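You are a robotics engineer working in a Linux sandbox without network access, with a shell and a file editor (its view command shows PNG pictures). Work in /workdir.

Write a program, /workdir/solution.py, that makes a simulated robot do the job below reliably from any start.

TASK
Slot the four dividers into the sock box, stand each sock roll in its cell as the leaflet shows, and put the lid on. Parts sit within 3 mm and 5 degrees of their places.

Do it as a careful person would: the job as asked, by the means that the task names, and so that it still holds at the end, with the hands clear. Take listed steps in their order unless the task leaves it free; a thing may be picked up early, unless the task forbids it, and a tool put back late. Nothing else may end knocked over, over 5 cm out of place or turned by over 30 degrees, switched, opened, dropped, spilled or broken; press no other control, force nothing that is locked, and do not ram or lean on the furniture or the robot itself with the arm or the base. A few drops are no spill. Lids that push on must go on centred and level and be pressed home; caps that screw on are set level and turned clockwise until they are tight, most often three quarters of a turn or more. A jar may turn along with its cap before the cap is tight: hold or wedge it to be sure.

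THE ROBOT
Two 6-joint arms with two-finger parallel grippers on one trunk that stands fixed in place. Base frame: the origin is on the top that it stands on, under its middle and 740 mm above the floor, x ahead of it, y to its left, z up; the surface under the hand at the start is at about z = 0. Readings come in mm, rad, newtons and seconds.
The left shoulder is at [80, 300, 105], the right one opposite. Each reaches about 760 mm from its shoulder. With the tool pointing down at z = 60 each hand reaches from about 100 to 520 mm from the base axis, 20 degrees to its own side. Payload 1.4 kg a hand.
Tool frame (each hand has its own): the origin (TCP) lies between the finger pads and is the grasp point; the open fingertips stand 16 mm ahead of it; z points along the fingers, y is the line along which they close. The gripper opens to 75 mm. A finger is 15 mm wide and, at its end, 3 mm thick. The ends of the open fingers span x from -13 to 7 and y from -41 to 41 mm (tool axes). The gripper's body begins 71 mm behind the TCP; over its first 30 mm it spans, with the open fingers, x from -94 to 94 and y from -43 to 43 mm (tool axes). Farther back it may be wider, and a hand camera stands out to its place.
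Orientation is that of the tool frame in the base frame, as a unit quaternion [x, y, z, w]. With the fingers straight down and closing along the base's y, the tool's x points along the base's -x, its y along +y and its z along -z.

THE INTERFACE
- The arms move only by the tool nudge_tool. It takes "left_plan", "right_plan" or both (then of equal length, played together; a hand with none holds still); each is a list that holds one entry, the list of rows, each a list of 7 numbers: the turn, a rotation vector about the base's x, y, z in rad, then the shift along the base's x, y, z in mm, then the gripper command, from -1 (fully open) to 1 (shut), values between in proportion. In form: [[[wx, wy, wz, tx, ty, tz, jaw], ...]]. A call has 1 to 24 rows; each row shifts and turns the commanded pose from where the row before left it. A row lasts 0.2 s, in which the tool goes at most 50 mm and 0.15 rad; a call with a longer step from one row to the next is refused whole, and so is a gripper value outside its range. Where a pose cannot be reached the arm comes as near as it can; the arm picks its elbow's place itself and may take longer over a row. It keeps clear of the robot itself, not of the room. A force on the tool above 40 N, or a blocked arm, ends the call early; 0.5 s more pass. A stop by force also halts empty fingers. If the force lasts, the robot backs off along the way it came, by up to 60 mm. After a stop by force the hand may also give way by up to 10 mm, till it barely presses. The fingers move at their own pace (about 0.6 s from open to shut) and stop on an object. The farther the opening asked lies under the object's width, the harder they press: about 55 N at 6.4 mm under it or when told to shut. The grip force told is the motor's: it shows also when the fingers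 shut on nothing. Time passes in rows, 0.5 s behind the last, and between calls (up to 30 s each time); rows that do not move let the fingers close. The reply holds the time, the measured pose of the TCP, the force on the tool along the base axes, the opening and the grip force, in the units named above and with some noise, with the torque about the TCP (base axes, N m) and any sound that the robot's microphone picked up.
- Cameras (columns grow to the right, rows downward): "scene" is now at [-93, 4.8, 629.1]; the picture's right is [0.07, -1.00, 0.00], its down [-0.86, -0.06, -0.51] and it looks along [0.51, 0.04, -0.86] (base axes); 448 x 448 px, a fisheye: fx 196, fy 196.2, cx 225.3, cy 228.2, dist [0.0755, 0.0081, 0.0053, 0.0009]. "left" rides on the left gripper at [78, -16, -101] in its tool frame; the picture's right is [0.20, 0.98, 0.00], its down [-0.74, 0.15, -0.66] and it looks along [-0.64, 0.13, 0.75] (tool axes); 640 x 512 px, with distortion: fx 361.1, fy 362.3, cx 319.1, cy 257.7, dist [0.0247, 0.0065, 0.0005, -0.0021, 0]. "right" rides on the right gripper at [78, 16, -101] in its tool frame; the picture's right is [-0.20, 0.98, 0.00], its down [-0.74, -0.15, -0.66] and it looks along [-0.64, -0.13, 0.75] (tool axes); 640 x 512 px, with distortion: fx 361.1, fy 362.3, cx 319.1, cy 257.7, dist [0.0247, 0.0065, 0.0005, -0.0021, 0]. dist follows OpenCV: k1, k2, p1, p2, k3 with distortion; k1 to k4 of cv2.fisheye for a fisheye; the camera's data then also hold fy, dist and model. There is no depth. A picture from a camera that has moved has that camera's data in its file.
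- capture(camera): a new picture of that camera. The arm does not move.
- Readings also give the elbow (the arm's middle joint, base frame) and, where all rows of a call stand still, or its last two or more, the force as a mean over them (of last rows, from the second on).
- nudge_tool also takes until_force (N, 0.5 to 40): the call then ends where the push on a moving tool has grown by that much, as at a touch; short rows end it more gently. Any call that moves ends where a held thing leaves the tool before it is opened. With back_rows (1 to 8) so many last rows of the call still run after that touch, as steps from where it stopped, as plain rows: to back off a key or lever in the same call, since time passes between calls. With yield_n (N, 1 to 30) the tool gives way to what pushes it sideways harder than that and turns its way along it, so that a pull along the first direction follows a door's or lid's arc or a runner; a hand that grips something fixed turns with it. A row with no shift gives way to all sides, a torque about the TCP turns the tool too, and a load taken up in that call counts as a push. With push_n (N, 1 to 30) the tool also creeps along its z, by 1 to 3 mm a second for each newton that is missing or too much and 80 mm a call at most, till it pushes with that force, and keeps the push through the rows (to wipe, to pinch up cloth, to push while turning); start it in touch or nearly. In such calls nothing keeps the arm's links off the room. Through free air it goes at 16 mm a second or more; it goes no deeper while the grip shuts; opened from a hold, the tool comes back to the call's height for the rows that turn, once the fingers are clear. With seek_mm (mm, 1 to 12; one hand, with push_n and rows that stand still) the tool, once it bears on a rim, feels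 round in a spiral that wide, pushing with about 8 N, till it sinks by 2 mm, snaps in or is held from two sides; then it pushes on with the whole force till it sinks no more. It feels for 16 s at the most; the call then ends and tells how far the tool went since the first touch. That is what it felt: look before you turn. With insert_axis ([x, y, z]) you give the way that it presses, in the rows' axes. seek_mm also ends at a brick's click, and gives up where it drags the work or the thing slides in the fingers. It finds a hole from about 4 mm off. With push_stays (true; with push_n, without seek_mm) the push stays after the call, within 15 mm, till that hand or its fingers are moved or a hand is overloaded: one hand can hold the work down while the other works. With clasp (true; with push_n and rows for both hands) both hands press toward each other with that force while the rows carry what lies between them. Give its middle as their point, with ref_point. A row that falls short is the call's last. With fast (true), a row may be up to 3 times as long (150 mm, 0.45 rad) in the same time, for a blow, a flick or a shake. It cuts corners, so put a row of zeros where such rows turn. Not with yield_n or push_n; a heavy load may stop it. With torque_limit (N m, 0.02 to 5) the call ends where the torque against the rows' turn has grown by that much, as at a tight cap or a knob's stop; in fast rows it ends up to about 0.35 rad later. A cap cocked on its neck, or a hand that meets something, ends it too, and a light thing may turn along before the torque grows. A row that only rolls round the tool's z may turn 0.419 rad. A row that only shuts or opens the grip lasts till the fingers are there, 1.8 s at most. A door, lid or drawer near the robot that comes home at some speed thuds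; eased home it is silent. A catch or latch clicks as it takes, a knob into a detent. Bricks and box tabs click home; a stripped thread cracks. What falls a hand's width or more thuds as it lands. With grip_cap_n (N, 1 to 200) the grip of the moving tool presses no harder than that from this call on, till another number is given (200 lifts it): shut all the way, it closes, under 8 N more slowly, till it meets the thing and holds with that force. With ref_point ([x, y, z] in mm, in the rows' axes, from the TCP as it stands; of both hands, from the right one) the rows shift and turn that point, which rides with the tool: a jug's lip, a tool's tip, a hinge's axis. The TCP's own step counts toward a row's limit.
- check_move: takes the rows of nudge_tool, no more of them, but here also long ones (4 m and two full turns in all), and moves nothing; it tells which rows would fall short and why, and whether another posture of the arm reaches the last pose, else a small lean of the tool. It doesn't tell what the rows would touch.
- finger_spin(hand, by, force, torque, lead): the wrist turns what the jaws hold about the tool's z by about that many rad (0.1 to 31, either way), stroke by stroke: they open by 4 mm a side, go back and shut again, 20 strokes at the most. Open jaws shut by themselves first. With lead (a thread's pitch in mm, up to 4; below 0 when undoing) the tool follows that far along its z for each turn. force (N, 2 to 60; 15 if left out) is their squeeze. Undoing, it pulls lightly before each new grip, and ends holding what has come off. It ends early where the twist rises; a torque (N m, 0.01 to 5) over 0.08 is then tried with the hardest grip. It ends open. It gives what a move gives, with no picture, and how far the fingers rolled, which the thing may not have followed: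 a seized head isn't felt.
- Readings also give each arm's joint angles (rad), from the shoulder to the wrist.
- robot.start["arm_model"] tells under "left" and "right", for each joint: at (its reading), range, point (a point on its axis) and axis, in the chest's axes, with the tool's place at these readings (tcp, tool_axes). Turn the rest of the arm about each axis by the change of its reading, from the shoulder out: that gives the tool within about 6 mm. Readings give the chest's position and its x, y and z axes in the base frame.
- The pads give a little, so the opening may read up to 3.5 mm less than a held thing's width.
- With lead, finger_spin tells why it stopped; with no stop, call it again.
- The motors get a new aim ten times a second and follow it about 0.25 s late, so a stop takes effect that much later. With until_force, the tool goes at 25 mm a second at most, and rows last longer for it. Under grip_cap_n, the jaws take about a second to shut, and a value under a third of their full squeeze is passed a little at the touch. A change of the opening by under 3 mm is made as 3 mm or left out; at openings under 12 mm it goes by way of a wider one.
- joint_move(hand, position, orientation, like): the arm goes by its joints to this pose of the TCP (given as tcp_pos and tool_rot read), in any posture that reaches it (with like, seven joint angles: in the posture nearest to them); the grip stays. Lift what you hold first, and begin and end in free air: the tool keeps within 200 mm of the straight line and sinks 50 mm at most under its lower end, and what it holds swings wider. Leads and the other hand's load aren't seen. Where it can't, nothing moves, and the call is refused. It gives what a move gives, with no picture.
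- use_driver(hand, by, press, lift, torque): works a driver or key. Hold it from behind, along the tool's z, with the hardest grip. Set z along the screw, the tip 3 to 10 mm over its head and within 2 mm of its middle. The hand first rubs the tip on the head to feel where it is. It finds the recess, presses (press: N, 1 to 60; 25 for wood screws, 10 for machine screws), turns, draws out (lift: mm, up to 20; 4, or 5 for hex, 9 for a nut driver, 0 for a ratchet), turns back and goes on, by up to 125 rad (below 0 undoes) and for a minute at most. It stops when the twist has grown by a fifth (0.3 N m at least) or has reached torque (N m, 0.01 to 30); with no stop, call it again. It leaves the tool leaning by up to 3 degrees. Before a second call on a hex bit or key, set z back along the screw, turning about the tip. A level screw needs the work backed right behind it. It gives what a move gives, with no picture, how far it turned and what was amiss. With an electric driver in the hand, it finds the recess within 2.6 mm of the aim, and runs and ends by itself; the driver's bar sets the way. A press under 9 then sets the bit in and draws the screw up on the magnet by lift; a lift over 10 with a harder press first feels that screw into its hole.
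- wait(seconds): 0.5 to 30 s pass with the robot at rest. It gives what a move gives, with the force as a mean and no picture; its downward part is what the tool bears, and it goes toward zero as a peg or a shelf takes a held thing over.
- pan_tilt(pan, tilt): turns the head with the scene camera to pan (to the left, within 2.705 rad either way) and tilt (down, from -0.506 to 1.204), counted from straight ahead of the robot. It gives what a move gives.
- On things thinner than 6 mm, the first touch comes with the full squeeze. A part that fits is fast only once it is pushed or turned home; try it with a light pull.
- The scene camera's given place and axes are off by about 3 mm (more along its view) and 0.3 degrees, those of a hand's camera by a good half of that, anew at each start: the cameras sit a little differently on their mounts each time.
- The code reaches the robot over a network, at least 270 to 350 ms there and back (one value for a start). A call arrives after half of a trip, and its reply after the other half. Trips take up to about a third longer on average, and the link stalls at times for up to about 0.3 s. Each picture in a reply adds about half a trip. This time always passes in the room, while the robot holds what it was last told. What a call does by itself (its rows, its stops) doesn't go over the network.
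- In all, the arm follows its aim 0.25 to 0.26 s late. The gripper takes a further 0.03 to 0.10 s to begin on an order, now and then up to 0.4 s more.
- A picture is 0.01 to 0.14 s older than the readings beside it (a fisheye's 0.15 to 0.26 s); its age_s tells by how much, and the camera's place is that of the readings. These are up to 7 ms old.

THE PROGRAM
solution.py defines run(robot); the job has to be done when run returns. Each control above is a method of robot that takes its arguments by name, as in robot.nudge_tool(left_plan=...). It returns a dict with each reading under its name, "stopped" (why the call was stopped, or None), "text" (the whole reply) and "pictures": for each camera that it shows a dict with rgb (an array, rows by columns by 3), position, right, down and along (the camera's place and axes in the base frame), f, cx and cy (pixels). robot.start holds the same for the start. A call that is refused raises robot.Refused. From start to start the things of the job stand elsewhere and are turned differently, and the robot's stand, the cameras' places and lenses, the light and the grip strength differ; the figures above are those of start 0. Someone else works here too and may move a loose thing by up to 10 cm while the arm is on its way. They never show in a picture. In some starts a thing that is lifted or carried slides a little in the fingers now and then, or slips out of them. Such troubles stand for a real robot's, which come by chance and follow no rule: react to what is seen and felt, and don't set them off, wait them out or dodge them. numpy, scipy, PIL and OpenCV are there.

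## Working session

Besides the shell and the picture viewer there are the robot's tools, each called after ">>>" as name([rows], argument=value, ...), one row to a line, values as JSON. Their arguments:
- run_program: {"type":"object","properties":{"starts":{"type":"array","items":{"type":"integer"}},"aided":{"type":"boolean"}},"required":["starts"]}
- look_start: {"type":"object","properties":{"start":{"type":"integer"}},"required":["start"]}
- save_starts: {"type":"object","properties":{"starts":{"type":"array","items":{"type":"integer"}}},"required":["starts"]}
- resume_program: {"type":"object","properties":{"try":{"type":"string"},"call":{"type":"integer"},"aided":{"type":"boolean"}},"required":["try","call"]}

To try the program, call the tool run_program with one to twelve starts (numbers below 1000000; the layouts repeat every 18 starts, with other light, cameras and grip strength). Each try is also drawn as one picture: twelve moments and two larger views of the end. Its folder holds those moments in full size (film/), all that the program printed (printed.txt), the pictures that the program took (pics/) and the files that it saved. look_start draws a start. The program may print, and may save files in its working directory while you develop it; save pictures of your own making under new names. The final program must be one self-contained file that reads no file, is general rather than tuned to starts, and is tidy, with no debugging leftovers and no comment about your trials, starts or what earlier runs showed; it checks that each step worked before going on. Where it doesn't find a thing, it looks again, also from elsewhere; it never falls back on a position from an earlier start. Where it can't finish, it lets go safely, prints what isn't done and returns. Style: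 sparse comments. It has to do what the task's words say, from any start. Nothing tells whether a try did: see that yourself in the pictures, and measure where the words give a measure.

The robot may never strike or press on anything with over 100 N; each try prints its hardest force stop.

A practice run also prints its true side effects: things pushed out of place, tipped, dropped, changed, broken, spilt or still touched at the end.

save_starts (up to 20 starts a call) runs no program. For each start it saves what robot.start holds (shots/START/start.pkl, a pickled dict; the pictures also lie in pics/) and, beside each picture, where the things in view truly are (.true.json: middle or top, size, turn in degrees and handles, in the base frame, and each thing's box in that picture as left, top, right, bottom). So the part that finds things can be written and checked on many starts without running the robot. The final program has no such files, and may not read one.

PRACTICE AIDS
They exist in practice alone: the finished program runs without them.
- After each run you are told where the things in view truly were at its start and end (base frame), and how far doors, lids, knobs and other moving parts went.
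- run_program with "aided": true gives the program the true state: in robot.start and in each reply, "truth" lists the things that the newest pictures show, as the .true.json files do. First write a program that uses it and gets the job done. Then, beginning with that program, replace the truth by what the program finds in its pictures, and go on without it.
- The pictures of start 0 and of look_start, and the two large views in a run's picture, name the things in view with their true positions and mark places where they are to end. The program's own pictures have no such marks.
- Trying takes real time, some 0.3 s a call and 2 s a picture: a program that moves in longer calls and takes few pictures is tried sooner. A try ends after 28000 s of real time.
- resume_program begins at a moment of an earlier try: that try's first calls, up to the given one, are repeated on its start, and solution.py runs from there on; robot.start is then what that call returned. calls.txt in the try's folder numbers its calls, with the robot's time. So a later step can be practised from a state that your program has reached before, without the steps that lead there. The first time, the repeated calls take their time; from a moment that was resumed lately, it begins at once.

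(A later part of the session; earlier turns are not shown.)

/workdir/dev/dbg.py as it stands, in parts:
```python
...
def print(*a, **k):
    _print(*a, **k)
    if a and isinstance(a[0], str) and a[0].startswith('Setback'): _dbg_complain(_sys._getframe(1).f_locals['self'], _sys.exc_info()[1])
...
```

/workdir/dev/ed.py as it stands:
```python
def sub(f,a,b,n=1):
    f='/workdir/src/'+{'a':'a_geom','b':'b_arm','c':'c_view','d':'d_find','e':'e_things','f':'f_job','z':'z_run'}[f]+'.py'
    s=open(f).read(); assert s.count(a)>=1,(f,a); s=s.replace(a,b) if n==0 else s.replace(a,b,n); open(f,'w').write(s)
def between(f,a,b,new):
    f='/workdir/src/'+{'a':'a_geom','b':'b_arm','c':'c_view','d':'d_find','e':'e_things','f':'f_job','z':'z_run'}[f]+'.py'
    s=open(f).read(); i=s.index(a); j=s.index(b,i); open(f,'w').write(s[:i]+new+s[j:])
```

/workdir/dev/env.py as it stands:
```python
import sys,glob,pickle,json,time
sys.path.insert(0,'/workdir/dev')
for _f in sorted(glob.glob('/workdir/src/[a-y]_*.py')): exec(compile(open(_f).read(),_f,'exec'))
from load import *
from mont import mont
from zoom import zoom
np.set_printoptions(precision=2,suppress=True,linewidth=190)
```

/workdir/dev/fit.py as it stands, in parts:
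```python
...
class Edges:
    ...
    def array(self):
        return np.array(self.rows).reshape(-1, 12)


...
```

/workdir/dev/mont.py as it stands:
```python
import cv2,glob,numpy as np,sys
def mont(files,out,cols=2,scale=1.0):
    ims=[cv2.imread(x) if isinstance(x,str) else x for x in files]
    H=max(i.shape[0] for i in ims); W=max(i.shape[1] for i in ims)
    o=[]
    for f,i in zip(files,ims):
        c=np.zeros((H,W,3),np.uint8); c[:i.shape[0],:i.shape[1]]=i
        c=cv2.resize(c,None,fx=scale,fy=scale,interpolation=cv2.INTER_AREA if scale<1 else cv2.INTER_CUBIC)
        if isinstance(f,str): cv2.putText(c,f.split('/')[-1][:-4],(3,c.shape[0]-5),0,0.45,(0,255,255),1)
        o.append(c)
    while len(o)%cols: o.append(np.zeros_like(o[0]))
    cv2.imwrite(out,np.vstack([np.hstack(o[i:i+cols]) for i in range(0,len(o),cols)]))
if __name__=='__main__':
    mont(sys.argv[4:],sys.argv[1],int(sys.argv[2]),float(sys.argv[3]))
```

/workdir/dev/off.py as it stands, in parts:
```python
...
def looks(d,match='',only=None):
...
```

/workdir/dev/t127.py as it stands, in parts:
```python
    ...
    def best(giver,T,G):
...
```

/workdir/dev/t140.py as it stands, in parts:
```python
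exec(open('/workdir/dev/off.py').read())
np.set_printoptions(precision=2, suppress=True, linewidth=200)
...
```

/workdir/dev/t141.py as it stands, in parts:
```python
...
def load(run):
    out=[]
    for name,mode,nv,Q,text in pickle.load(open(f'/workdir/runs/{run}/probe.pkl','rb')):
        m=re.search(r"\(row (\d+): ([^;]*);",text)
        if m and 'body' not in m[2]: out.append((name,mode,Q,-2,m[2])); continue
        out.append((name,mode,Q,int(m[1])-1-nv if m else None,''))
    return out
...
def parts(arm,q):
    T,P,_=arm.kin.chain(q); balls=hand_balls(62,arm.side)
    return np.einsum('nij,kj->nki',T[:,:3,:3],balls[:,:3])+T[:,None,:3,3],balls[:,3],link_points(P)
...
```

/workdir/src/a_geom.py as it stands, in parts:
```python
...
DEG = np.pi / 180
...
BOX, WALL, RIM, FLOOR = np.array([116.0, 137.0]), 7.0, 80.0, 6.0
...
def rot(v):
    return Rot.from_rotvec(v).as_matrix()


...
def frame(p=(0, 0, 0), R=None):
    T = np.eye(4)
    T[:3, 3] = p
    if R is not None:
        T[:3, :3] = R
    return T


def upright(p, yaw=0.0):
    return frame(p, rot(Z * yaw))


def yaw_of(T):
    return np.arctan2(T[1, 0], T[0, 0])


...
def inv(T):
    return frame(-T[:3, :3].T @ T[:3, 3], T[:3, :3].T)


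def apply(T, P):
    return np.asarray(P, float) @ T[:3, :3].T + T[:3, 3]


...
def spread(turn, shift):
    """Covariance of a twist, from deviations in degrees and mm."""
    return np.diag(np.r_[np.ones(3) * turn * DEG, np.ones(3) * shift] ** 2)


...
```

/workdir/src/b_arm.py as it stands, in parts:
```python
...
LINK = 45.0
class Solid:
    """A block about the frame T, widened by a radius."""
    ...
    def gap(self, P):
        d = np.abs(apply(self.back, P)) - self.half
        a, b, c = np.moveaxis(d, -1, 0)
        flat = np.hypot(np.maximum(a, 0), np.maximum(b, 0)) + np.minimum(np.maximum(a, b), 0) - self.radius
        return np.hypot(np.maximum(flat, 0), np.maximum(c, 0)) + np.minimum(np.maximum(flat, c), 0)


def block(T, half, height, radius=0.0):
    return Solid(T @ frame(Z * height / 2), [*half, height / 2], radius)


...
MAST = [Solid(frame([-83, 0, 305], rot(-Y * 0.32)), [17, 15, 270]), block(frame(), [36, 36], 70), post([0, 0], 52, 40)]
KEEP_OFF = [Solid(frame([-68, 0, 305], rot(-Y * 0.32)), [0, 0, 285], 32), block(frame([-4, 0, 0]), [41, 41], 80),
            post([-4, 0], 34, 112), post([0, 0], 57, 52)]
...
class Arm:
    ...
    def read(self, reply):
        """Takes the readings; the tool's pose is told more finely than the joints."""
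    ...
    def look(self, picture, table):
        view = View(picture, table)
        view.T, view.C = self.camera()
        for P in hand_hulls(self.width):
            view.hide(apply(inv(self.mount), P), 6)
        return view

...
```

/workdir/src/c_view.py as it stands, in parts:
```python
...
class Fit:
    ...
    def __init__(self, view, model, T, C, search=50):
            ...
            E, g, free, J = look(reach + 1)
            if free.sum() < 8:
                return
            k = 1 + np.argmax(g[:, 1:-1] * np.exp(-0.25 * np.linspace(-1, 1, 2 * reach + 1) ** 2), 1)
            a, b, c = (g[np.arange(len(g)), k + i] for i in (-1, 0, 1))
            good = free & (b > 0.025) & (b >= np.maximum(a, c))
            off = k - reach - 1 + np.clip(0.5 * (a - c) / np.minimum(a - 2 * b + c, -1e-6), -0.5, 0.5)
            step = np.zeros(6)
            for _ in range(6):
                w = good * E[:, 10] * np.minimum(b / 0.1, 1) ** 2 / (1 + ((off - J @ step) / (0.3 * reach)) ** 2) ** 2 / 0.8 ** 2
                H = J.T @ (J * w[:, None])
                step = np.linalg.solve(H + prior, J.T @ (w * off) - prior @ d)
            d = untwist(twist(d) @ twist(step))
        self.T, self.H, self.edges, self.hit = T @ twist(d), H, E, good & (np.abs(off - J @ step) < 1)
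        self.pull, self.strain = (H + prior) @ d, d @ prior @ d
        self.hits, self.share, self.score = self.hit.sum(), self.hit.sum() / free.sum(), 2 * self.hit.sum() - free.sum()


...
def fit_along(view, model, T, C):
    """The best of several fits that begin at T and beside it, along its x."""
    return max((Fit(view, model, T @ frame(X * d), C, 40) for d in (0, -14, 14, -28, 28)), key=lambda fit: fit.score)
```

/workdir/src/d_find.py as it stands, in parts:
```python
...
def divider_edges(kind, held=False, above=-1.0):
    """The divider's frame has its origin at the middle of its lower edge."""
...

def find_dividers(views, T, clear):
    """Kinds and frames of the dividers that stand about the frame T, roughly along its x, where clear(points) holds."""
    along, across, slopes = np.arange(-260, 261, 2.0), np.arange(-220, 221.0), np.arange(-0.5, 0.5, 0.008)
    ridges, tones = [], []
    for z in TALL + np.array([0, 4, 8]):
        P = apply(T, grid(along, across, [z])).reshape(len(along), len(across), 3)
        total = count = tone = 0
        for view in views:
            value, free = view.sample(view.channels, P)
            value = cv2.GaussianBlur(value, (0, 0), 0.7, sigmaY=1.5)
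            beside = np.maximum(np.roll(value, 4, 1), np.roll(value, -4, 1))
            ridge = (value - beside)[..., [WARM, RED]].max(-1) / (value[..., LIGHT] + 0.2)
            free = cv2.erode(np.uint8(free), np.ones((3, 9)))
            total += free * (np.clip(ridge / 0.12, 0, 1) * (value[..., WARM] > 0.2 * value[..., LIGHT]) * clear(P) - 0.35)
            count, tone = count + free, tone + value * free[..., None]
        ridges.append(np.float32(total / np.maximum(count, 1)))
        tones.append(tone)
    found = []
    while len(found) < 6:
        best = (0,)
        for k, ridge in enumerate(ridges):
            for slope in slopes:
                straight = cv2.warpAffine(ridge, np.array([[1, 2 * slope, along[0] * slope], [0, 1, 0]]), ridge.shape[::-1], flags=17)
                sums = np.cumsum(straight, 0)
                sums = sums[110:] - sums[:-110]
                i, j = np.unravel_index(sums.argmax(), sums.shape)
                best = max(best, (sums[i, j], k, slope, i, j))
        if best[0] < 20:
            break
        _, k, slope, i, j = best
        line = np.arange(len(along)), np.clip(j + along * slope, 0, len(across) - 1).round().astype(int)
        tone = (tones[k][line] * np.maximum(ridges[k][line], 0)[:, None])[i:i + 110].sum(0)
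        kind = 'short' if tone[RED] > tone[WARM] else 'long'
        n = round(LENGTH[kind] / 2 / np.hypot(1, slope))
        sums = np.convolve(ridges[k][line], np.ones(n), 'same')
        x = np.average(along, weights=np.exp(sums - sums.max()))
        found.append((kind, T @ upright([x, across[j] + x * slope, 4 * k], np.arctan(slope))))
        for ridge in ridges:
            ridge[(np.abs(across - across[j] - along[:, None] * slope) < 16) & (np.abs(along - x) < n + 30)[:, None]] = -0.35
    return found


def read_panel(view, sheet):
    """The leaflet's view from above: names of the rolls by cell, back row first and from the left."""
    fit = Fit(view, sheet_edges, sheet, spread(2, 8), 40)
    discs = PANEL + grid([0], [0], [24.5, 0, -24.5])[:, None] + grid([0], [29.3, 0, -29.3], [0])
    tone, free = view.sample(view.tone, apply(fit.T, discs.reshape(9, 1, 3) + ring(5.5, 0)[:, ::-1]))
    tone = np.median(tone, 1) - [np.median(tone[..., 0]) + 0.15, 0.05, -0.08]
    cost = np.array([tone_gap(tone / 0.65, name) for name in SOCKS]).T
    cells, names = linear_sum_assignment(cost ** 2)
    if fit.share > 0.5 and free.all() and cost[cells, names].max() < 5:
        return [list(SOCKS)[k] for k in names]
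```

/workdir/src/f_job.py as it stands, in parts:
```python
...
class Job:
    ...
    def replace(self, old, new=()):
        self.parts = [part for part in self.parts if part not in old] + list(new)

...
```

```bash
cd /workdir; cat > dev/t142.py <<'EOF'
__name__='x'
exec(open('/workdir/dev/t141.py').read())
np.set_printoptions(precision=0)
for q in ([1.703,0.754,1.007,1.037,1.597,0.136],[1.709,0.648,1.201,0.864,1.609,0.138]):
    hand,r,links=parts(A['right'],np.array([q])); print(KEEP_OFF[0].gap(links[0])-LINK, [(s.gap(hand[0])-r).min().round() for s in KEEP_OFF+A['left'].stand]); print(links[0][:8].tolist().__repr__()[:0], links[0][3:7])
rows=[]
for n,m,Q,k,w in D:
    if w: continue
    other=A['left' if n=='right' else 'right']
    hand,r,links=parts(A[n],Q)
    go=np.min([np.minimum((s.gap(hand)-r).min(1),s.gap(links).min(1)-LINK) for s in other.stand],0)
    gh=np.min([(s.gap(hand)-r).min(1) for s in KEEP_OFF],0); gl=KEEP_OFF[0].gap(links)-LINK
    if k is None: rows.append((n=='left',m,0,gh[-1],gl[-1].min(),gl[-1].argmin(),go[-1],*links[-1,gl[-1].argmin()],*(Q[-1,1:]/DEG)))
    elif k>=0 and go[k]>40: rows.append((n=='left',m,1,gh[k],gl[k].min(),gl[k].argmin(),go[k],*links[k,gl[k].argmin()],*(Q[k,1:]/DEG)))
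rows=np.array(rows,float)
for m in (1,-1):
    for hit in (0,1):
        t=rows[(rows[:,1]==m)&(rows[:,2]==hit)&(rows[:,4]<rows[:,3])]
        if len(t): print(m,hit,len(t),np.percentile(t[:,4],[0,10,25,50,75,90,100]))
t=rows[(rows[:,2]==1)&(rows[:,4]<rows[:,3])]; print(t[np.argsort(-t[:,4])][:22])
EOF
python3 dev/t142.py
```

```text
Counter({('left', 1, 'free', ''): 137, ('right', 1, 'free', ''): 133, ('left', -1, 'free', ''): 100, ('right', -1, 'free', ''): 96, ('right', -1, 'hit', ''): 74, ('left', -1, 'hit', ''): 70, ('right', 1, 'early', ''): 25, ('left', 1, 'early', ''): 23, ('right', 1, 'early', 'the arm would meet the other arm'): 8, ('left', 1, 'early', 'the arm would meet the other arm'): 5, ('left', 1, 'hit', ''): 5, ('right', 1, 'hit', ''): 4})
[111. 137.  86.  45.  15.   6.  25.  61.  85. 113. 143. 176. 209.] [np.float64(27.0), np.float64(48.0), np.float64(33.0), np.float64(68.0), np.float64(19.0), np.float64(4.0)]
 [[  7.  99. 308.]
 [ 14.  49. 305.]
 [ 20.  -1. 303.]
 [ 27. -51. 300.]]
[ 98. 121.  66.  29.   7.  13.  42.  82. 102. 126. 152. 180. 209.] [np.float64(21.0), np.float64(37.0), np.float64(24.0), np.float64(58.0), np.float64(26.0), np.float64(3.0)]
 [[  8.  77. 308.]
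 [ 14.  27. 310.]
 [ 21. -23. 312.]
 [ 28. -72. 314.]]
1 0 105 [-5. -4. -3. -1.  1.  1.  5.]
-1 0 176 [-9. -5. -5. -3. -1.  3.  5.]
-1 1 140 [-8. -1.  1.  3.  5.  7. 25.]
[[   1.   -1.    1.  133.   25.    6.  191. -129.   66.  242.   61.   29.   84.   64.  -79.]
 [   1.   -1.    1.  162.   22.    6.  225. -126.   67.  250.   60.   28.   82.  110.   61.]
 [   1.   -1.    1.  120.   21.    5.  224. -152.   35.  267.   56.   38.   66.   78.  -30.]
 [   1.   -1.    1.  109.   16.    5.  186. -149.   30.  271.   58.   30.   83.   73.  -63.]
 [   0.   -1.    1.  130.   16.    5.  166. -146.  -37.  272.   54.   43.   84.   81.  -94.]
 [   1.   -1.    1.  116.   15.    5.  229. -145.   39.  273.   53.   45.   62.   81.  -24.]
 [   0.   -1.    1.  114.   13.    5.  203. -142.  -43.  277.   51.   48.   79.  122.   88.]
 [   0.   -1.    1.  137.   12.    5.  218. -147.  -29.  275.   58.   28.   71.   64.  -45.]
 [   0.   -1.    1.  137.   11.    5.  214. -137.  -45.  273.   50.   56.   50.   57.  -50.]
 [   1.   -1.    1.   55.   10.    3.  255. -164.   35.  343.   28.   74.   77.   98.   82.]
 [   0.   -1.    1.   64.    9.    3.  196. -159.  -34.  327.   28.   79.   79.   61. -102.]
 [   0.   -1.    1.  117.    9.    5.  218. -138.  -40.  277.   51.   48.   83.   89.   22.]
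 [   1.   -1.    1.  135.    8.    4.  290. -149.   63.  366.   35.   52.   53.  100.   12.]
 [   1.   -1.    1.   16.    8.    3.  228. -167.   34.  358.   29.   68.   78.   78.  -68.]
 [   1.   -1.    1.   92.    7.    3.  263. -165.   33.  353.   29.   70.   49.   65.  -34.]
 [   1.   -1.    1.  110.    7.    5.  204. -136.   44.  281.   50.   50.   79.  116.   88.]
 [   0.   -1.    1.   11.    7.    3.  236. -158.  -38.  339.   27.   77.   69.   84.  -40.]
 [   1.   -1.    1.   87.    7.    3.  213. -151.   31.  309.   28.   85.   55.   98.   34.]
 [   0.   -1.    1.   65.    7.    3.  221. -150.  -45.  326.   25.   85.   84.   49. -110.]
 [   0.   -1.    1.   10.    7.    4.  217. -121.  -70.  317.   28.   84.   61.   83.  -46.]
 [   1.   -1.    1.   33.    6.    3.  184. -148.   43.  319.   25.   86.   68.   72.  -87.]
 [   0.   -1.    1.   33.    6.    3.  202. -144.  -40.  303.   25.   90.   52.   71.  -57.]]
```

```bash
cd /workdir; sed -n '7,14p;60,90p' runs/061_start214/log.txt | grep -v "glide\|settle" | cut -c1-200; python3 - <<'EOF'
import pickle,numpy as np,glob
np.set_printoptions(precision=1,suppress=True)
for f in ['cp_071.pkl','dbg/trouble_079.pkl_','dbg/trouble_093.pkl_','cp_156.pkl']:
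    S=pickle.load(open('/workdir/runs/061_start214/'+f,'rb')); print(f,S['job']['rack'],[(d['name'],d['T'][:3,3],d.get('seat') is not None) for c,d in S['things'] if c=='Divider'])
EOF
ls runs/061_start214/dbg/*.jpg | head -24 | xargs -n1 basename | tr '\n' ' '
```

```text
CHECKPOINT call 15 step 0 cpu 4
 18 left  find_dividers:1466             box -- hits   0 share 0.00 strain  0.0 moved [-0.  0. -0.] tcp [386.2 486.7 184.2] w 75.0 rolls 3
 20 left  find_dividers:1466             box -- hits  18 share 0.90 strain  0.5 moved [ 0.  0. -0.] tcp [386.2 373.8 184.7] w 75.0 rolls 3
 22 left  find_dividers:1466             box -- hits   0 share 0.00 strain  0.0 moved [ 0.  0. -0.] tcp [462.8 350.3 178.5] w 75.0 rolls 3
 24 left  find_dividers:1466             box ok hits  42 share 0.93 strain  1.4 moved [0.3 0.6 1.5] tcp [482.8 286.4 170.3] w 75.0 rolls 3
     choose left long divider [536.2 445.8   4. ] cost 37 [-71.8   0.   38.6] (yaw 45 lean 10) (yaw 45 lean 10) t 0.2
     choose left long divider [536.2 445.8   4. ] cost 37 [-71.8   0.   38.6] (yaw 45 lean 10) (yaw 45 lean 10) t 0.2
 26 left  take:1344                      box -- hits   0 share 0.00 strain  0.0 moved [-0.1 -0.3 -0.5] tcp [468.8 377.5 102. ] w 50.0 rolls 3
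     sink slot:1520 left -2.3 F [ 0.7  1.3 22. ]
 71 left  slotted:1541                   box ok hits 163 share 0.96 strain  0.9 moved [-0.1 -1.6 -0.4] tcp [351.6 173.7 179.9] w 74.5 rolls 3
     fit slotted:1542: hits 161 share 0.96 strain 0.1
CHECK 71 long divider True [-0.   0.   0.5] [-0.   0.1  0. ]
CHECKPOINT call 71 step 1 cpu 9
 73 left  find_dividers:1466             box -- hits   0 share 0.00 strain  0.0 moved [-0.5  0.3  0.1] tcp [387.7 486.8 185.2] w 74.5 rolls 3
 75 left  find_dividers:1466             box -- hits  20 share 0.87 strain  0.0 moved [-0.  0.  0.] tcp [386.  372.6 185.1] w 74.5 rolls 3
 77 left  find_dividers:1466             box -- hits   0 share 0.00 strain  0.0 moved [-0.  0.  0.] tcp [463.1 349.6 177.2] w 74.5 rolls 3
 79 left  find_dividers:1466             box ok hits  44 share 0.96 strain  0.8 moved [-0.2 -0.2  0.8] tcp [483.2 285.2 170.4] w 74.5 rolls 3
TROUBLE 79 Trouble('the long divider was not found') attempt:1839/assemble:1798
 87 left  find_dividers:1466             box -- hits   0 share 0.00 strain  0.0 moved [-0.   0.1 -0.4] tcp [356.5 452.7 149.9] w 74.5 rolls 3
 89 left  find_dividers:1466             box ok hits  66 share 0.76 strain  1.1 moved [-1.1  0.3 -0.2] tcp [344.7 327.7 128.6] w 74.5 rolls 3
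 91 left  find_dividers:1466             box -- hits   0 share 0.00 strain  0.0 moved [0.4 0.2 0.1] tcp [465.  346.5 177.5] w 74.5 rolls 3
 93 left  find_dividers:1466             box ok hits  88 share 0.90 strain  0.8 moved [ 0.5 -0.  -0.4] tcp [459.4 256.2 126.9] w 74.5 rolls 3
TROUBLE 93 Trouble('the long divider was not found') attempt:1839/assemble:1798
101 left  find_dividers:1466             box -- hits   0 share 0.00 strain  0.0 moved [-0.1  0.1  0.3] tcp [420.8 483.  141.9] w 74.5 rolls 3
103 left  find_dividers:1466             box ok hits  77 share 0.92 strain  0.5 moved [-0.5 -0.3  0.1] tcp [382.9 325.1 170. ] w 74.5 rolls 3
105 left  find_dividers:1466             box ok hits  49 share 1.00 strain  0.9 moved [ 0.6 -0.3  0.6] tcp [481.6 289.2 160.9] w 74.5 rolls 3
107 left  find_dividers:1466             box ok hits  83 share 1.00 strain  0.9 moved [-0.3  0.3 -0.1] tcp [488.7 247.4 160.3] w 74.5 rolls 3
     choose left long divider [612.5 424.4   0. ] cost 56 [-73.2   0.   37.3] (yaw 61 lean 30) (yaw 45 lean 30) t 0.2
     choose left long divider [612.5 424.4   0. ] cost 50 [-72.9   0.   37.7] (yaw 61 lean 25) (yaw 45 lean 25) t 0.2
109 left  take:1344                      box -- hits   0 share 0.00 strain  0.0 moved [-0.1  0.1 -0.5] tcp [565.6 338.6  98.3] w 49.5 rolls 3
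     fit take:1344: hits 188 share 0.94 strain 1.1
     fit take:1344: hits 188 share 0.94 strain 7.5
     fit take:1344: hits 188 share 0.94 strain 0.6
     fit take:1344: hits 169 share 0.88 strain 9.3
     fit take:1344: hits 188 share 0.94 strain 5.9
cp_071.pkl [540. 444.   0.] [('long', array([385.7, 155.1,   6.5]), True), ('short', array([488.4, 495.7,   4. ]), False), ('short', array([510.1, 467.9,   4. ]), False)]
dbg/trouble_079.pkl_ [540. 444.   0.] [('long', array([385.7, 155.1,   6.5]), True), ('short', array([512.2, 471.4,   4. ]), False), ('short', array([488.4, 497. ,   4. ]), False)]
dbg/trouble_093.pkl_ [540. 440.   0.] [('long', array([385.7, 155.1,   6.5]), True), ('short', array([487.2, 493.2,   8. ]), False), ('short', array([509.3, 467.3,   8. ]), False)]
cp_156.pkl [552. 412.   0.] [('long', array([385.7, 155.1,   6.5]), True), ('short', array([511.2, 468.7,   8. ]), False), ('short', array([487.1, 492.8,   8. ]), False), ('long', array([333.5, 207.5,   7.1]), True)]
009.jpg 011.jpg 013.jpg 015.jpg 018.jpg 020.jpg 022.jpg 024.jpg 026.jpg 037.jpg 039.jpg 047.jpg 071.jpg 073.jpg 075.jpg 077.jpg 079.jpg 087.jpg 089.jpg 091.jpg 093.jpg 101.jpg 103.jpg 105.jpg 
```

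```bash
cd /workdir; D=runs/061_start214/dbg; python3 dev/mont.py /tmp/m.png 2 0.9 $D/073.jpg $D/075.jpg $D/077.jpg $D/079.jpg; grep -l "was not found" runs/0[3-6]*/printed.txt | tr '\n' ' '; grep -h "TROUBLE" runs/049*/log.txt runs/04[2-5]*/log.txt | sed 's/TROUBLE [0-9]* //; s/ attempt.*//' | cut -c1-70 | sort | uniq -c | sort -rn | head -14
```

```text
runs/030_start34/printed.txt runs/034_start70/printed.txt runs/041_start123/printed.txt runs/042_start126/printed.txt runs/044_start139/printed.txt runs/044_start143/printed.txt runs/050_start161/printed.txt runs/050_start162/printed.txt runs/050_start163/printed.txt runs/050_start166/printed.txt runs/054_start190/printed.txt runs/061_start214/printed.txt      33 Trouble('forced drop')
     11 Trouble('the long divider has slipped out and is not seen')
     10 Trouble('the short divider was not found')
     10 Trouble('the short divider has slipped out and is not seen')
      6 Trouble('the box is not where it was')
      5 Trouble('the yellow roll has slipped out and is not seen')
      5 Trouble('no free way for the left arm')
      4 Trouble('the long divider was not found')
      4 Trouble('no grasp on the long divider')
      3 Trouble('the white roll is not where it was')
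      3 Trouble('the long divider does not go into its place')
      3 Trouble('left arm cannot reach')
      2 Trouble('the pink roll is not where it was')
      2 Trouble('the long divider is not in the fingers')
```

View /tmp/m.png

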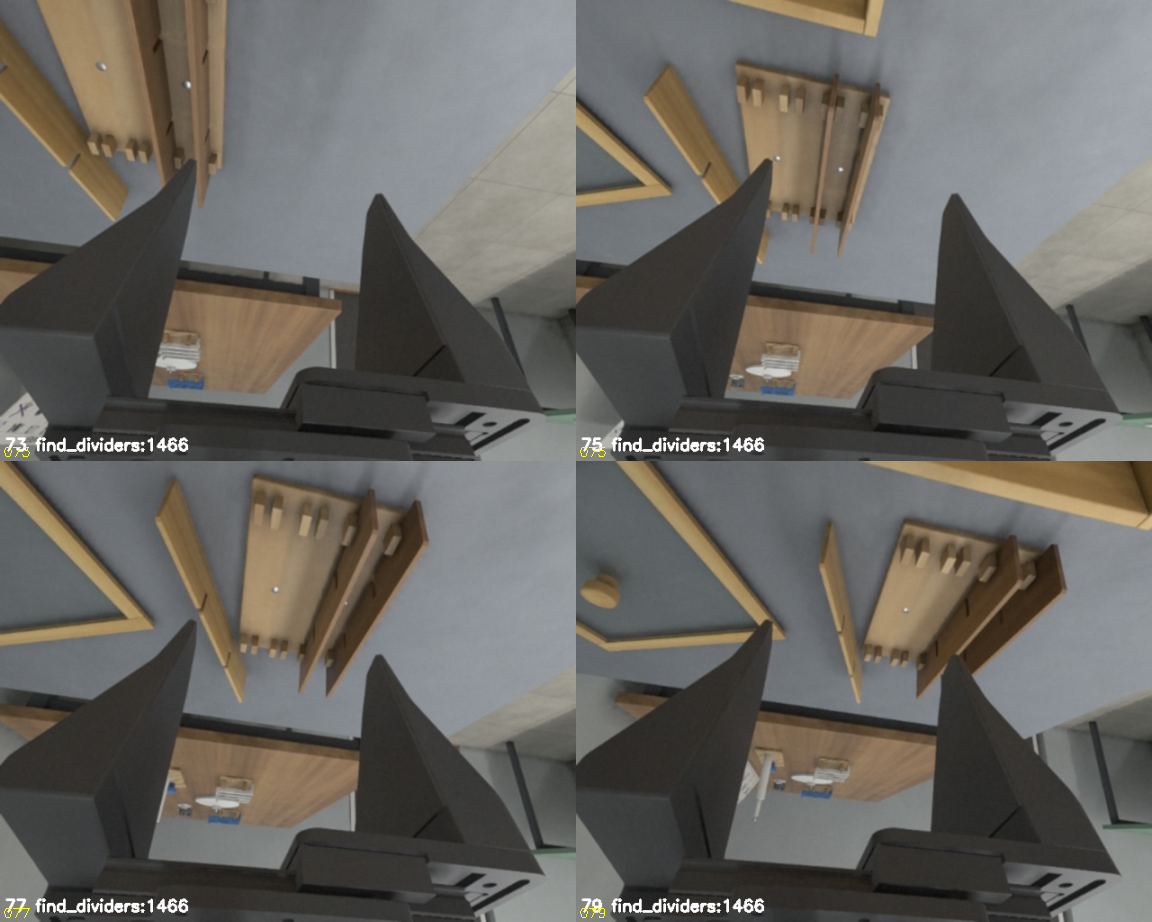

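```bash
cd /workdir; cat > dev/t143.py <<'EOF'
exec(open('/workdir/dev/off.py').read())
import inspect
src=open('/workdir/src/d_find.py').read(); src=src[src.index('def find_dividers'):src.index('def read_panel')]
src=src.replace('best[0] < 20','best[0] < 4').replace('np.arctan(slope))))','np.arctan(slope)), best[0]))')
exec(src)
def groups(d):
    g=[];last=None
    for n,tag,job,arm in looks(d,'find_dividers'):
        if g and n-last>5: yield g; g=[]
        g.append((n,job,job.look(arm))); last=n
    if g: yield g
def truth(job):
    return [(t['name'][:5].strip(),np.array(t['centre']),t['yaw']) for t in job.truth or [] if 'divider' in t['name']]
for d in sys.argv[1:]:
    for g in groups(d):
        n,job,_=g[-1]; views=[v for _,_,v in g]
        T=upright(job.rack,yaw_of(job.box)+np.pi/2); T=T@upright([0,0,0],np.pi*(T[:3,0]@(job.rack-job.left.kin.base)<0))
        tr=[t for _,j,_ in g for t in truth(j)]; out=[]
        for kind,F,s in find_dividers(views,T,lambda P: block(job.box,BOX,RIM).gap(P)>8):
            ok=any(k==kind and np.linalg.norm((apply(inv(F),c))[:2]*[0.25,1])<9 for k,c,y in tr)
            fits=[fit_along(v,divider_edges(kind),F,spread([0.4,0.4,2],[8,4,3])) for v in views] if s<45 else []
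            b=max(fits,key=lambda f:f.score,default=None)
            out.append('%s%s %.0f'%(kind[0],'+' if ok else '-',s)+(' (%d %.2f)'%(b.hits,b.share) if b else ''))
        print(d[-12:],n,len(views),' | '.join(out),flush=True)
EOF
export OMP_NUM_THREADS=1; ls -d runs/049* | head -6 | xargs python3 dev/t143.py > /tmp/o1.txt 2>&1 & (python3 dev/t143.py runs/061_start214; ls -d runs/049* | tail -6 | xargs python3 dev/t143.py) > /tmp/o2.txt 2>&1; wait; cat /tmp/o2.txt /tmp/o1.txt
```

```text
061_start214 24 4 l+ 65 | s+ 61 | s+ 56 | l+ 16 (200 1.00)
061_start214 79 4 s+ 69 | s+ 64 | l+ 19 (197 0.98)
061_start214 93 4 s+ 62 | s+ 59
061_start214 107 4 s+ 63 | s+ 53 | l+ 42 (201 1.00) | l- 8 (0 0.00)
049_start154 23 4 s+ 67 | s+ 66 | l+ 61 | l+ 56
049_start155 24 4 s+ 65 | s+ 59 | l+ 53 | l+ 41 (133 0.98) | l- 8 (0 0.00) | l- 8 (0 0.00)
049_start156 24 4 s+ 63 | s+ 61 | l+ 59 | l+ 42 (195 0.97)
049_start157 23 4 s+ 63 | l+ 62 | s+ 59 | l+ 43 (197 0.98)
049_start158 24 4 s+ 57 | s+ 55 | l+ 50 | l+ 46
049_start159 21 3 s+ 68 | l+ 63 | s+ 62 | l+ 40 (181 0.98) | l- 9 (2 0.06)
049_start147 24 4 s+ 68 | s+ 67 | l+ 66 | l+ 62
049_start148 24 4 s+ 61 | s+ 59 | l+ 31 (190 0.95) | l+ 26 (198 0.99) | l- 4 (0 0.00) | l- 4 (0 0.00)
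049_start150 24 4 s+ 43 (159 0.92) | l+ 43 (184 0.92) | l+ 34 (194 0.97) | s+ 30 (146 0.84)
049_start151 24 4 l+ 56 | s+ 54 | s+ 49 | l+ 47
049_start152 24 4 s+ 59 | l+ 56 | l+ 51 | s+ 46
049_start153 24 4 s+ 62 | s+ 55 | l+ 48 | l+ 39 (199 0.99)
```

```bash
cd /workdir; sed -i "s/best\[0\] < 4'/best[0] < -20'/; s/^src=src.replace('best/src=src.replace('best = (0,)','best = (-99,)').replace('best/" dev/t143.py; export OMP_NUM_THREADS=1; ls -d runs/049* | head -6 | xargs python3 dev/t143.py > /tmp/o1.txt 2>&1 & (python3 dev/t143.py runs/061_start214; ls -d runs/049* | tail -6 | xargs python3 dev/t143.py) > /tmp/o2.txt 2>&1; wait; cat /tmp/o2.txt /tmp/o1.txt
```

```text
061_start214 24 4 l+ 65 | s+ 61 | s+ 56 | l+ 16 (200 1.00) | l- 4 (0 0.00) | l- 0 (0 0.00)
061_start214 79 4 s+ 69 | s+ 64 | l+ 19 (197 0.98) | l- 4 (0 0.00) | l- 0 (0 0.00) | l- 0 (0 0.00)
061_start214 93 4 s+ 62 | s+ 59 | l+ 0 (193 0.98) | l- 0 (0 0.00) | l- 0 (0 0.00) | l- 0 (0 0.00)
061_start214 107 4 s+ 63 | s+ 53 | l+ 42 (201 1.00) | l- 8 (0 0.00) | l- 0 (0 0.00) | l- 0 (0 0.00)
049_start154 23 4 s+ 67 | s+ 66 | l+ 61 | l+ 56 | l- 2 (0 0.00) | l- 2 (0 0.00)
049_start155 24 4 s+ 65 | s+ 59 | l+ 53 | l+ 41 (133 0.98) | l- 8 (0 0.00) | l- 8 (0 0.00)
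049_start156 24 4 s+ 63 | s+ 61 | l+ 59 | l+ 42 (195 0.97) | l- 0 (0 0.00) | l- 0 (0 0.00)
049_start157 23 4 s+ 63 | l+ 62 | s+ 59 | l+ 43 (197 0.98) | l- 0 (0 0.00) | l- 0 (0 0.00)
049_start158 24 4 s+ 57 | s+ 55 | l+ 50 | l+ 46 | l- 3 (0 0.00) | l- 3 (0 0.00)
049_start159 21 3 s+ 68 | l+ 63 | s+ 62 | l+ 40 (181 0.98) | l- 9 (2 0.06) | l- 0 (0 0.00)
049_start147 24 4 s+ 68 | s+ 67 | l+ 66 | l+ 62 | l- 0 (0 0.00) | l- 0 (0 0.00)
049_start148 24 4 s+ 61 | s+ 59 | l+ 31 (190 0.95) | l+ 26 (198 0.99) | l- 4 (0 0.00) | l- 4 (0 0.00)
049_start150 24 4 s+ 43 (159 0.92) | l+ 43 (184 0.92) | l+ 34 (194 0.97) | s+ 30 (146 0.84) | l- 0 (0 0.00) | l- 0 (0 0.00)
049_start151 24 4 l+ 56 | s+ 54 | s+ 49 | l+ 47 | l- 3 (0 0.00) | l- 3 (0 0.00)
049_start152 24 4 s+ 59 | l+ 56 | l+ 51 | s+ 46 | l- 2 (0 0.00) | l- 0 (0 0.00)
049_start153 24 4 s+ 62 | s+ 55 | l+ 48 | l+ 39 (199 0.99) | l- 0 (0 0.00) | l- 0 (0 0.00)
```

```bash
cd /workdir; cat > /tmp/e1.py <<'EOF'
import sys
sys.path.insert(0,'/workdir/dev')
from ed import sub
sub('d', "ridges.append(np.float32(total / np.maximum(count, 1)))", "ridges.append(np.float32(total / np.maximum(count, 1) - 0.15 * (count == 0)))")
sub('d', """    while len(found) < 6:
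        best = (0,)
""", """    for _ in range(6):
        best = (-np.inf,)
""")
sub('d', """                straight = cv2.warpAffine(ridge, np.array([[1, 2 * slope, along[0] * slope], [0, 1, 0]]), ridge.shape[::-1], flags=17)
                sums = np.cumsum(straight, 0)
""", """                shear = np.array([[1, 2 * slope, along[0] * slope], [0, 1, 0]])
                sums = np.cumsum(cv2.warpAffine(ridge, shear, ridge.shape[::-1], flags=17, borderValue=-0.35), 0)
""")
sub('d', """        if best[0] < 20:
            break
        _, k, slope, i, j = best
""", """        score, k, slope, i, j = best
        if score < -15:
            break
""")
sub('d', """        found.append((kind, T @ upright([x, across[j] + x * slope, 4 * k], np.arctan(slope))))
""", """        guess = T @ upright([x, across[j] + x * slope, 4 * k], np.arctan(slope))
        fits = (fit_along(view, divider_edges(kind), guess, spread([0.4, 0.4, 2], [8, 4, 3])) for view in views)
        if score > 20 or any(fit.hits > 120 and fit.share > 0.85 for fit in fits):  # a faint ridge needs its edges as proof
            found.append((kind, guess))
""")
# the robot's own body
sub('b', "KEEP_OFF = [Solid(frame([-68, 0, 305], rot(-Y * 0.32)), [0, 0, 285], 32)", "KEEP_OFF = [Solid(frame([-72, 0, 305], rot(-Y * 0.32)), [4, 0, 285], 32)")
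EOF
python3 /tmp/e1.py
cat > dev/t144.py <<'EOF'
exec(open('/workdir/dev/off.py').read())
new=find_dividers
src=open('/workdir/old/src_060/d_find.py').read(); exec(src[src.index('def find_dividers'):src.index('def read_panel')]); old=find_dividers
def groups(d):
    g=[];last=None
    for n,tag,job,arm in looks(d,'find_dividers'):
        if g and n-last>5: yield g; g=[]
        g.append((n,job,job.look(arm))); last=n
    if g: yield g
def truth(job):
    return [(t['name'][:5].strip(),np.array(t['centre']),t['yaw']) for t in job.truth or [] if 'divider' in t['name']]
for d in sys.argv[1:]:
  try:
    for g in groups(d):
        n,job,_=g[-1]; views=[v for _,_,v in g]
        T=upright(job.rack,yaw_of(job.box)+np.pi/2); T=T@upright([0,0,0],np.pi*(T[:3,0]@(job.rack-job.left.kin.base)<0))
        tr=[t for _,j,_ in g for t in truth(j)]; res=[]
        for f in (old,new):
            t0=time.process_time(); out=[]
            for kind,F in f(views,T,lambda P: block(job.box,BOX,RIM).gap(P)>8):
                e=min([np.abs(apply(inv(F),c)[:2]) for k,c,y in tr if k==kind],key=lambda e:np.linalg.norm(e*[0.25,1]),default=np.array([99,99]))
                out.append('%s%s%.0f'%(kind[0],'+' if np.linalg.norm(e*[0.25,1])<9 else '-',e[0]))
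            res.append(' '.join(sorted(out)))
        print(d[5:],n,len(views),res[0],'=>',res[1] if res[0]!=res[1] else 'same','%.1fs'%(time.process_time()-t0),flush=True)
  except Exception as e: print(d,'ERR',repr(e)[:100])
EOF
export OMP_NUM_THREADS=1; ls -d runs/061* runs/049* runs/05[047]* runs/04[1-4]* | wc -l; ls -d runs/061* runs/049* runs/05[047]* runs/04[1-4]* | timeout 560 xargs -P2 -n4 python3 dev/t144.py > /tmp/o1.txt 2>&1; grep -c same /tmp/o1.txt; grep -v same /tmp/o1.txt | head -70
```

```text
67
99
041_start123 19 2 l+1 l+17 s+3 s+4 => l+3 l-39 s+3 s+4 2.5s
042_start129 21 3 l+1 l+5 s+12 s+12 => l+2 l+5 s+12 s+12 3.2s
042_start129 153 3 l+2 s+18 s+9 => l+2 s+17 s+9 2.6s
042_start129 200 3 l+3 s+0 s+3 => l+3 s+3 3.1s
043_start131 21 3 l+8 l-84 s-11 s-12 => l+8 l-75 s-11 s-12 3.1s
043_start135 21 3 l+0 l+3 l-154 s+1 s+4 => l+0 l+3 s+1 s+4 3.2s
044_start140 24 4 l+10 l+7 s+10 s+8 => l+7 l+9 s+10 s+8 2.2s
044_start141 19 2 l+23 l+4 s+5 s+6 => l+7 l-41 s+5 s+6 2.0s
044_start141 952 2 l+0 s+4 s+4 => s+4 s+4 2.0s
044_start149 23 4 l+1 l+5 s+7 s+8 => l+1 l+8 s+7 s+8 2.1s
049_start155 24 4 l+18 l+8 s+4 s+8 => l+15 l+8 s+4 s+8 2.8s
049_start159 21 3 l+6 l+6 s+3 s+4 => l+4 l+7 s+3 s+4 2.9s
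050_start161 75 4 l+1 l-84 s+1 s+1 => l+1 s+1 s+1 3.5s
050_start161 179 4 l-70 s+1 s+1 => l-76 s+1 s+1 3.0s
054_start185 24 4 l+10 l+2 s+17 s+18 => l+10 l+2 l-74 s+17 s+18 2.8s
054_start185 115 4 l+19 s+7 s+8 => l+29 s+7 s+8 2.2s
054_start186 24 4 l+2 l+6 s+1 s+3 => l+1 l+6 s+1 s+3 2.4s
057_start188 24 4 l+11 l+15 s+16 s+7 => l+15 l+6 s+16 s+7 3.3s
057_start191 24 4 l+12 l-5 s+7 s-4 => l+12 l-21 l-5 s+7 s-4 3.4s
057_start195 19 2 l+11 l+7 s+9 s+9 => l+9 l-33 s+9 s+9 2.5s
057_start195 106 2 l+11 s+3 s+9 => l-36 s+3 s+9 2.2s
057_start198 24 4 l+1 l+5 s+2 s+5 => l+1 l+4 s+2 s+5 2.6s
061_start214 24 4 l+4 s+1 s+6 => l+1 l+4 s+1 s+6 3.4s
061_start214 79 4 s+5 s+7 => l+0 s+5 s+7 3.2s
061_start214 93 4 s+0 s+3 => l+13 s+0 s+3 2.6s
```

```bash
cd /workdir; cat > /tmp/e2.py <<'EOF'
import sys
sys.path.insert(0,'/workdir/dev')
from ed import sub
sub('d', " - 0.15 * (count == 0)))", "))")
sub('d', """        if score < -15:
            break
""", "")
sub('d', """        if score > 20 or any(fit.hits > 120 and fit.share > 0.85 for fit in fits):  # a faint ridge needs its edges as proof
""", """        proofs = (fit.hits > 120 and fit.share > 0.85 and abs((inv(guess) @ fit.T)[1, 3]) < 6 for fit in fits)
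        if score > 20 or any(proofs):  # a faint ridge counts where the edges bear it out
""")
EOF
python3 /tmp/e2.py; export OMP_NUM_THREADS=1;  ls -d runs/061* runs/049* runs/05[047]* runs/04[1-4]* | timeout 570 xargs -P2 -n4 python3 dev/t144.py > /tmp/o1.txt 2>&1; grep -c same /tmp/o1.txt; grep -v same /tmp/o1.txt | head -70; grep same /tmp/o1.txt | grep -- '[ls]-' | head -20
```

```text
119
043_start135 21 3 l+0 l+3 l-154 s+1 s+4 => l+0 l+3 l-163 s+1 s+4 3.0s
050_start161 75 4 l+1 l-84 s+1 s+1 => l+1 s+1 s+1 3.2s
061_start214 24 4 l+4 s+1 s+6 => l+1 l+4 s+1 s+6 4.1s
061_start214 79 4 s+5 s+7 => l+0 s+5 s+7 4.7s
061_start214 93 4 s+0 s+3 => l+13 s+0 s+3 3.9s
041_start119 21 3 l+17 l-14 s+13 s+13 => same 3.2s
042_start126 21 3 l-4 l-7 s-3 s-5 => same 3.0s
043_start131 21 3 l+8 l-84 s-11 s-12 => same 3.3s
050_start161 140 4 l-231 s+0 s+1 => same 3.3s
050_start161 179 4 l-70 s+1 s+1 => same 3.2s
057_start191 24 4 l+12 l-5 s+7 s-4 => same 3.1s
```

```bash
cd /workdir; diff -r old/src_060 src; grep -n "\.stand\b\|barred" src/*.py
```

```text
diff -r old/src_060/b_arm.py src/b_arm.py
34c34
< KEEP_OFF = [Solid(frame([-68, 0, 305], rot(-Y * 0.32)), [0, 0, 285], 32), block(frame([-4, 0, 0]), [41, 41], 80),
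---
> KEEP_OFF = [Solid(frame([-72, 0, 305], rot(-Y * 0.32)), [4, 0, 285], 32), block(frame([-4, 0, 0]), [41, 41], 80),
diff -r old/src_060/d_find.py src/d_find.py
311,312c311,312
<     while len(found) < 6:
<         best = (0,)
---
>     for _ in range(6):
>         best = (-np.inf,)
315,316c315,316
<                 straight = cv2.warpAffine(ridge, np.array([[1, 2 * slope, along[0] * slope], [0, 1, 0]]), ridge.shape[::-1], flags=17)
<                 sums = np.cumsum(straight, 0)
---
>                 shear = np.array([[1, 2 * slope, along[0] * slope], [0, 1, 0]])
>                 sums = np.cumsum(cv2.warpAffine(ridge, shear, ridge.shape[::-1], flags=17, borderValue=-0.35), 0)
320,322c320
<         if best[0] < 20:
<             break
<         _, k, slope, i, j = best
---
>         score, k, slope, i, j = best
329c327,331
<         found.append((kind, T @ upright([x, across[j] + x * slope, 4 * k], np.arctan(slope))))
---
>         guess = T @ upright([x, across[j] + x * slope, 4 * k], np.arctan(slope))
>         fits = (fit_along(view, divider_edges(kind), guess, spread([0.4, 0.4, 2], [8, 4, 3])) for view in views)
>         proofs = (fit.hits > 120 and fit.share > 0.85 and abs((inv(guess) @ fit.T)[1, 3]) < 6 for fit in fits)
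>         if score > 20 or any(proofs):  # a faint ridge counts where the edges bear it out
>             found.append((kind, guess))
src/b_arm.py:75:        self.stand = [post(self.kin.base, 61, 120), block(frame(self.kin.base - Y * 50 * self.side), [45, 61], 48)]
src/b_arm.py:76:        self.barred = []  # joint angles that the robot would not go to
src/b_arm.py:156:        gaps = [(own - balls[:, 3]).min(1)] + least(self.stand, hand, links[:, :0]) + least(KEEP_OFF, hand, links)
src/b_arm.py:157:        gaps += [150 * (np.linalg.norm(q - at, axis=1) - 0.15) for at in self.barred]
src/b_arm.py:166:        return links + self.stand + [Solid(T[0] @ frame([0, 0, -55]), [100, 60, 75])]
src/b_arm.py:179:                self.barred.append(aims[min(np.linalg.norm(aims - self.q, axis=1).argmin() + 1, len(aims) - 1)])
src/f_job.py:114:        view.cover(MAST + self.other(arm).body() + arm.stand)
src/f_job.py:342:        solids = self.solids(self.left, part) + self.left.stand + [block(self.box, BOX, RIM)]
```

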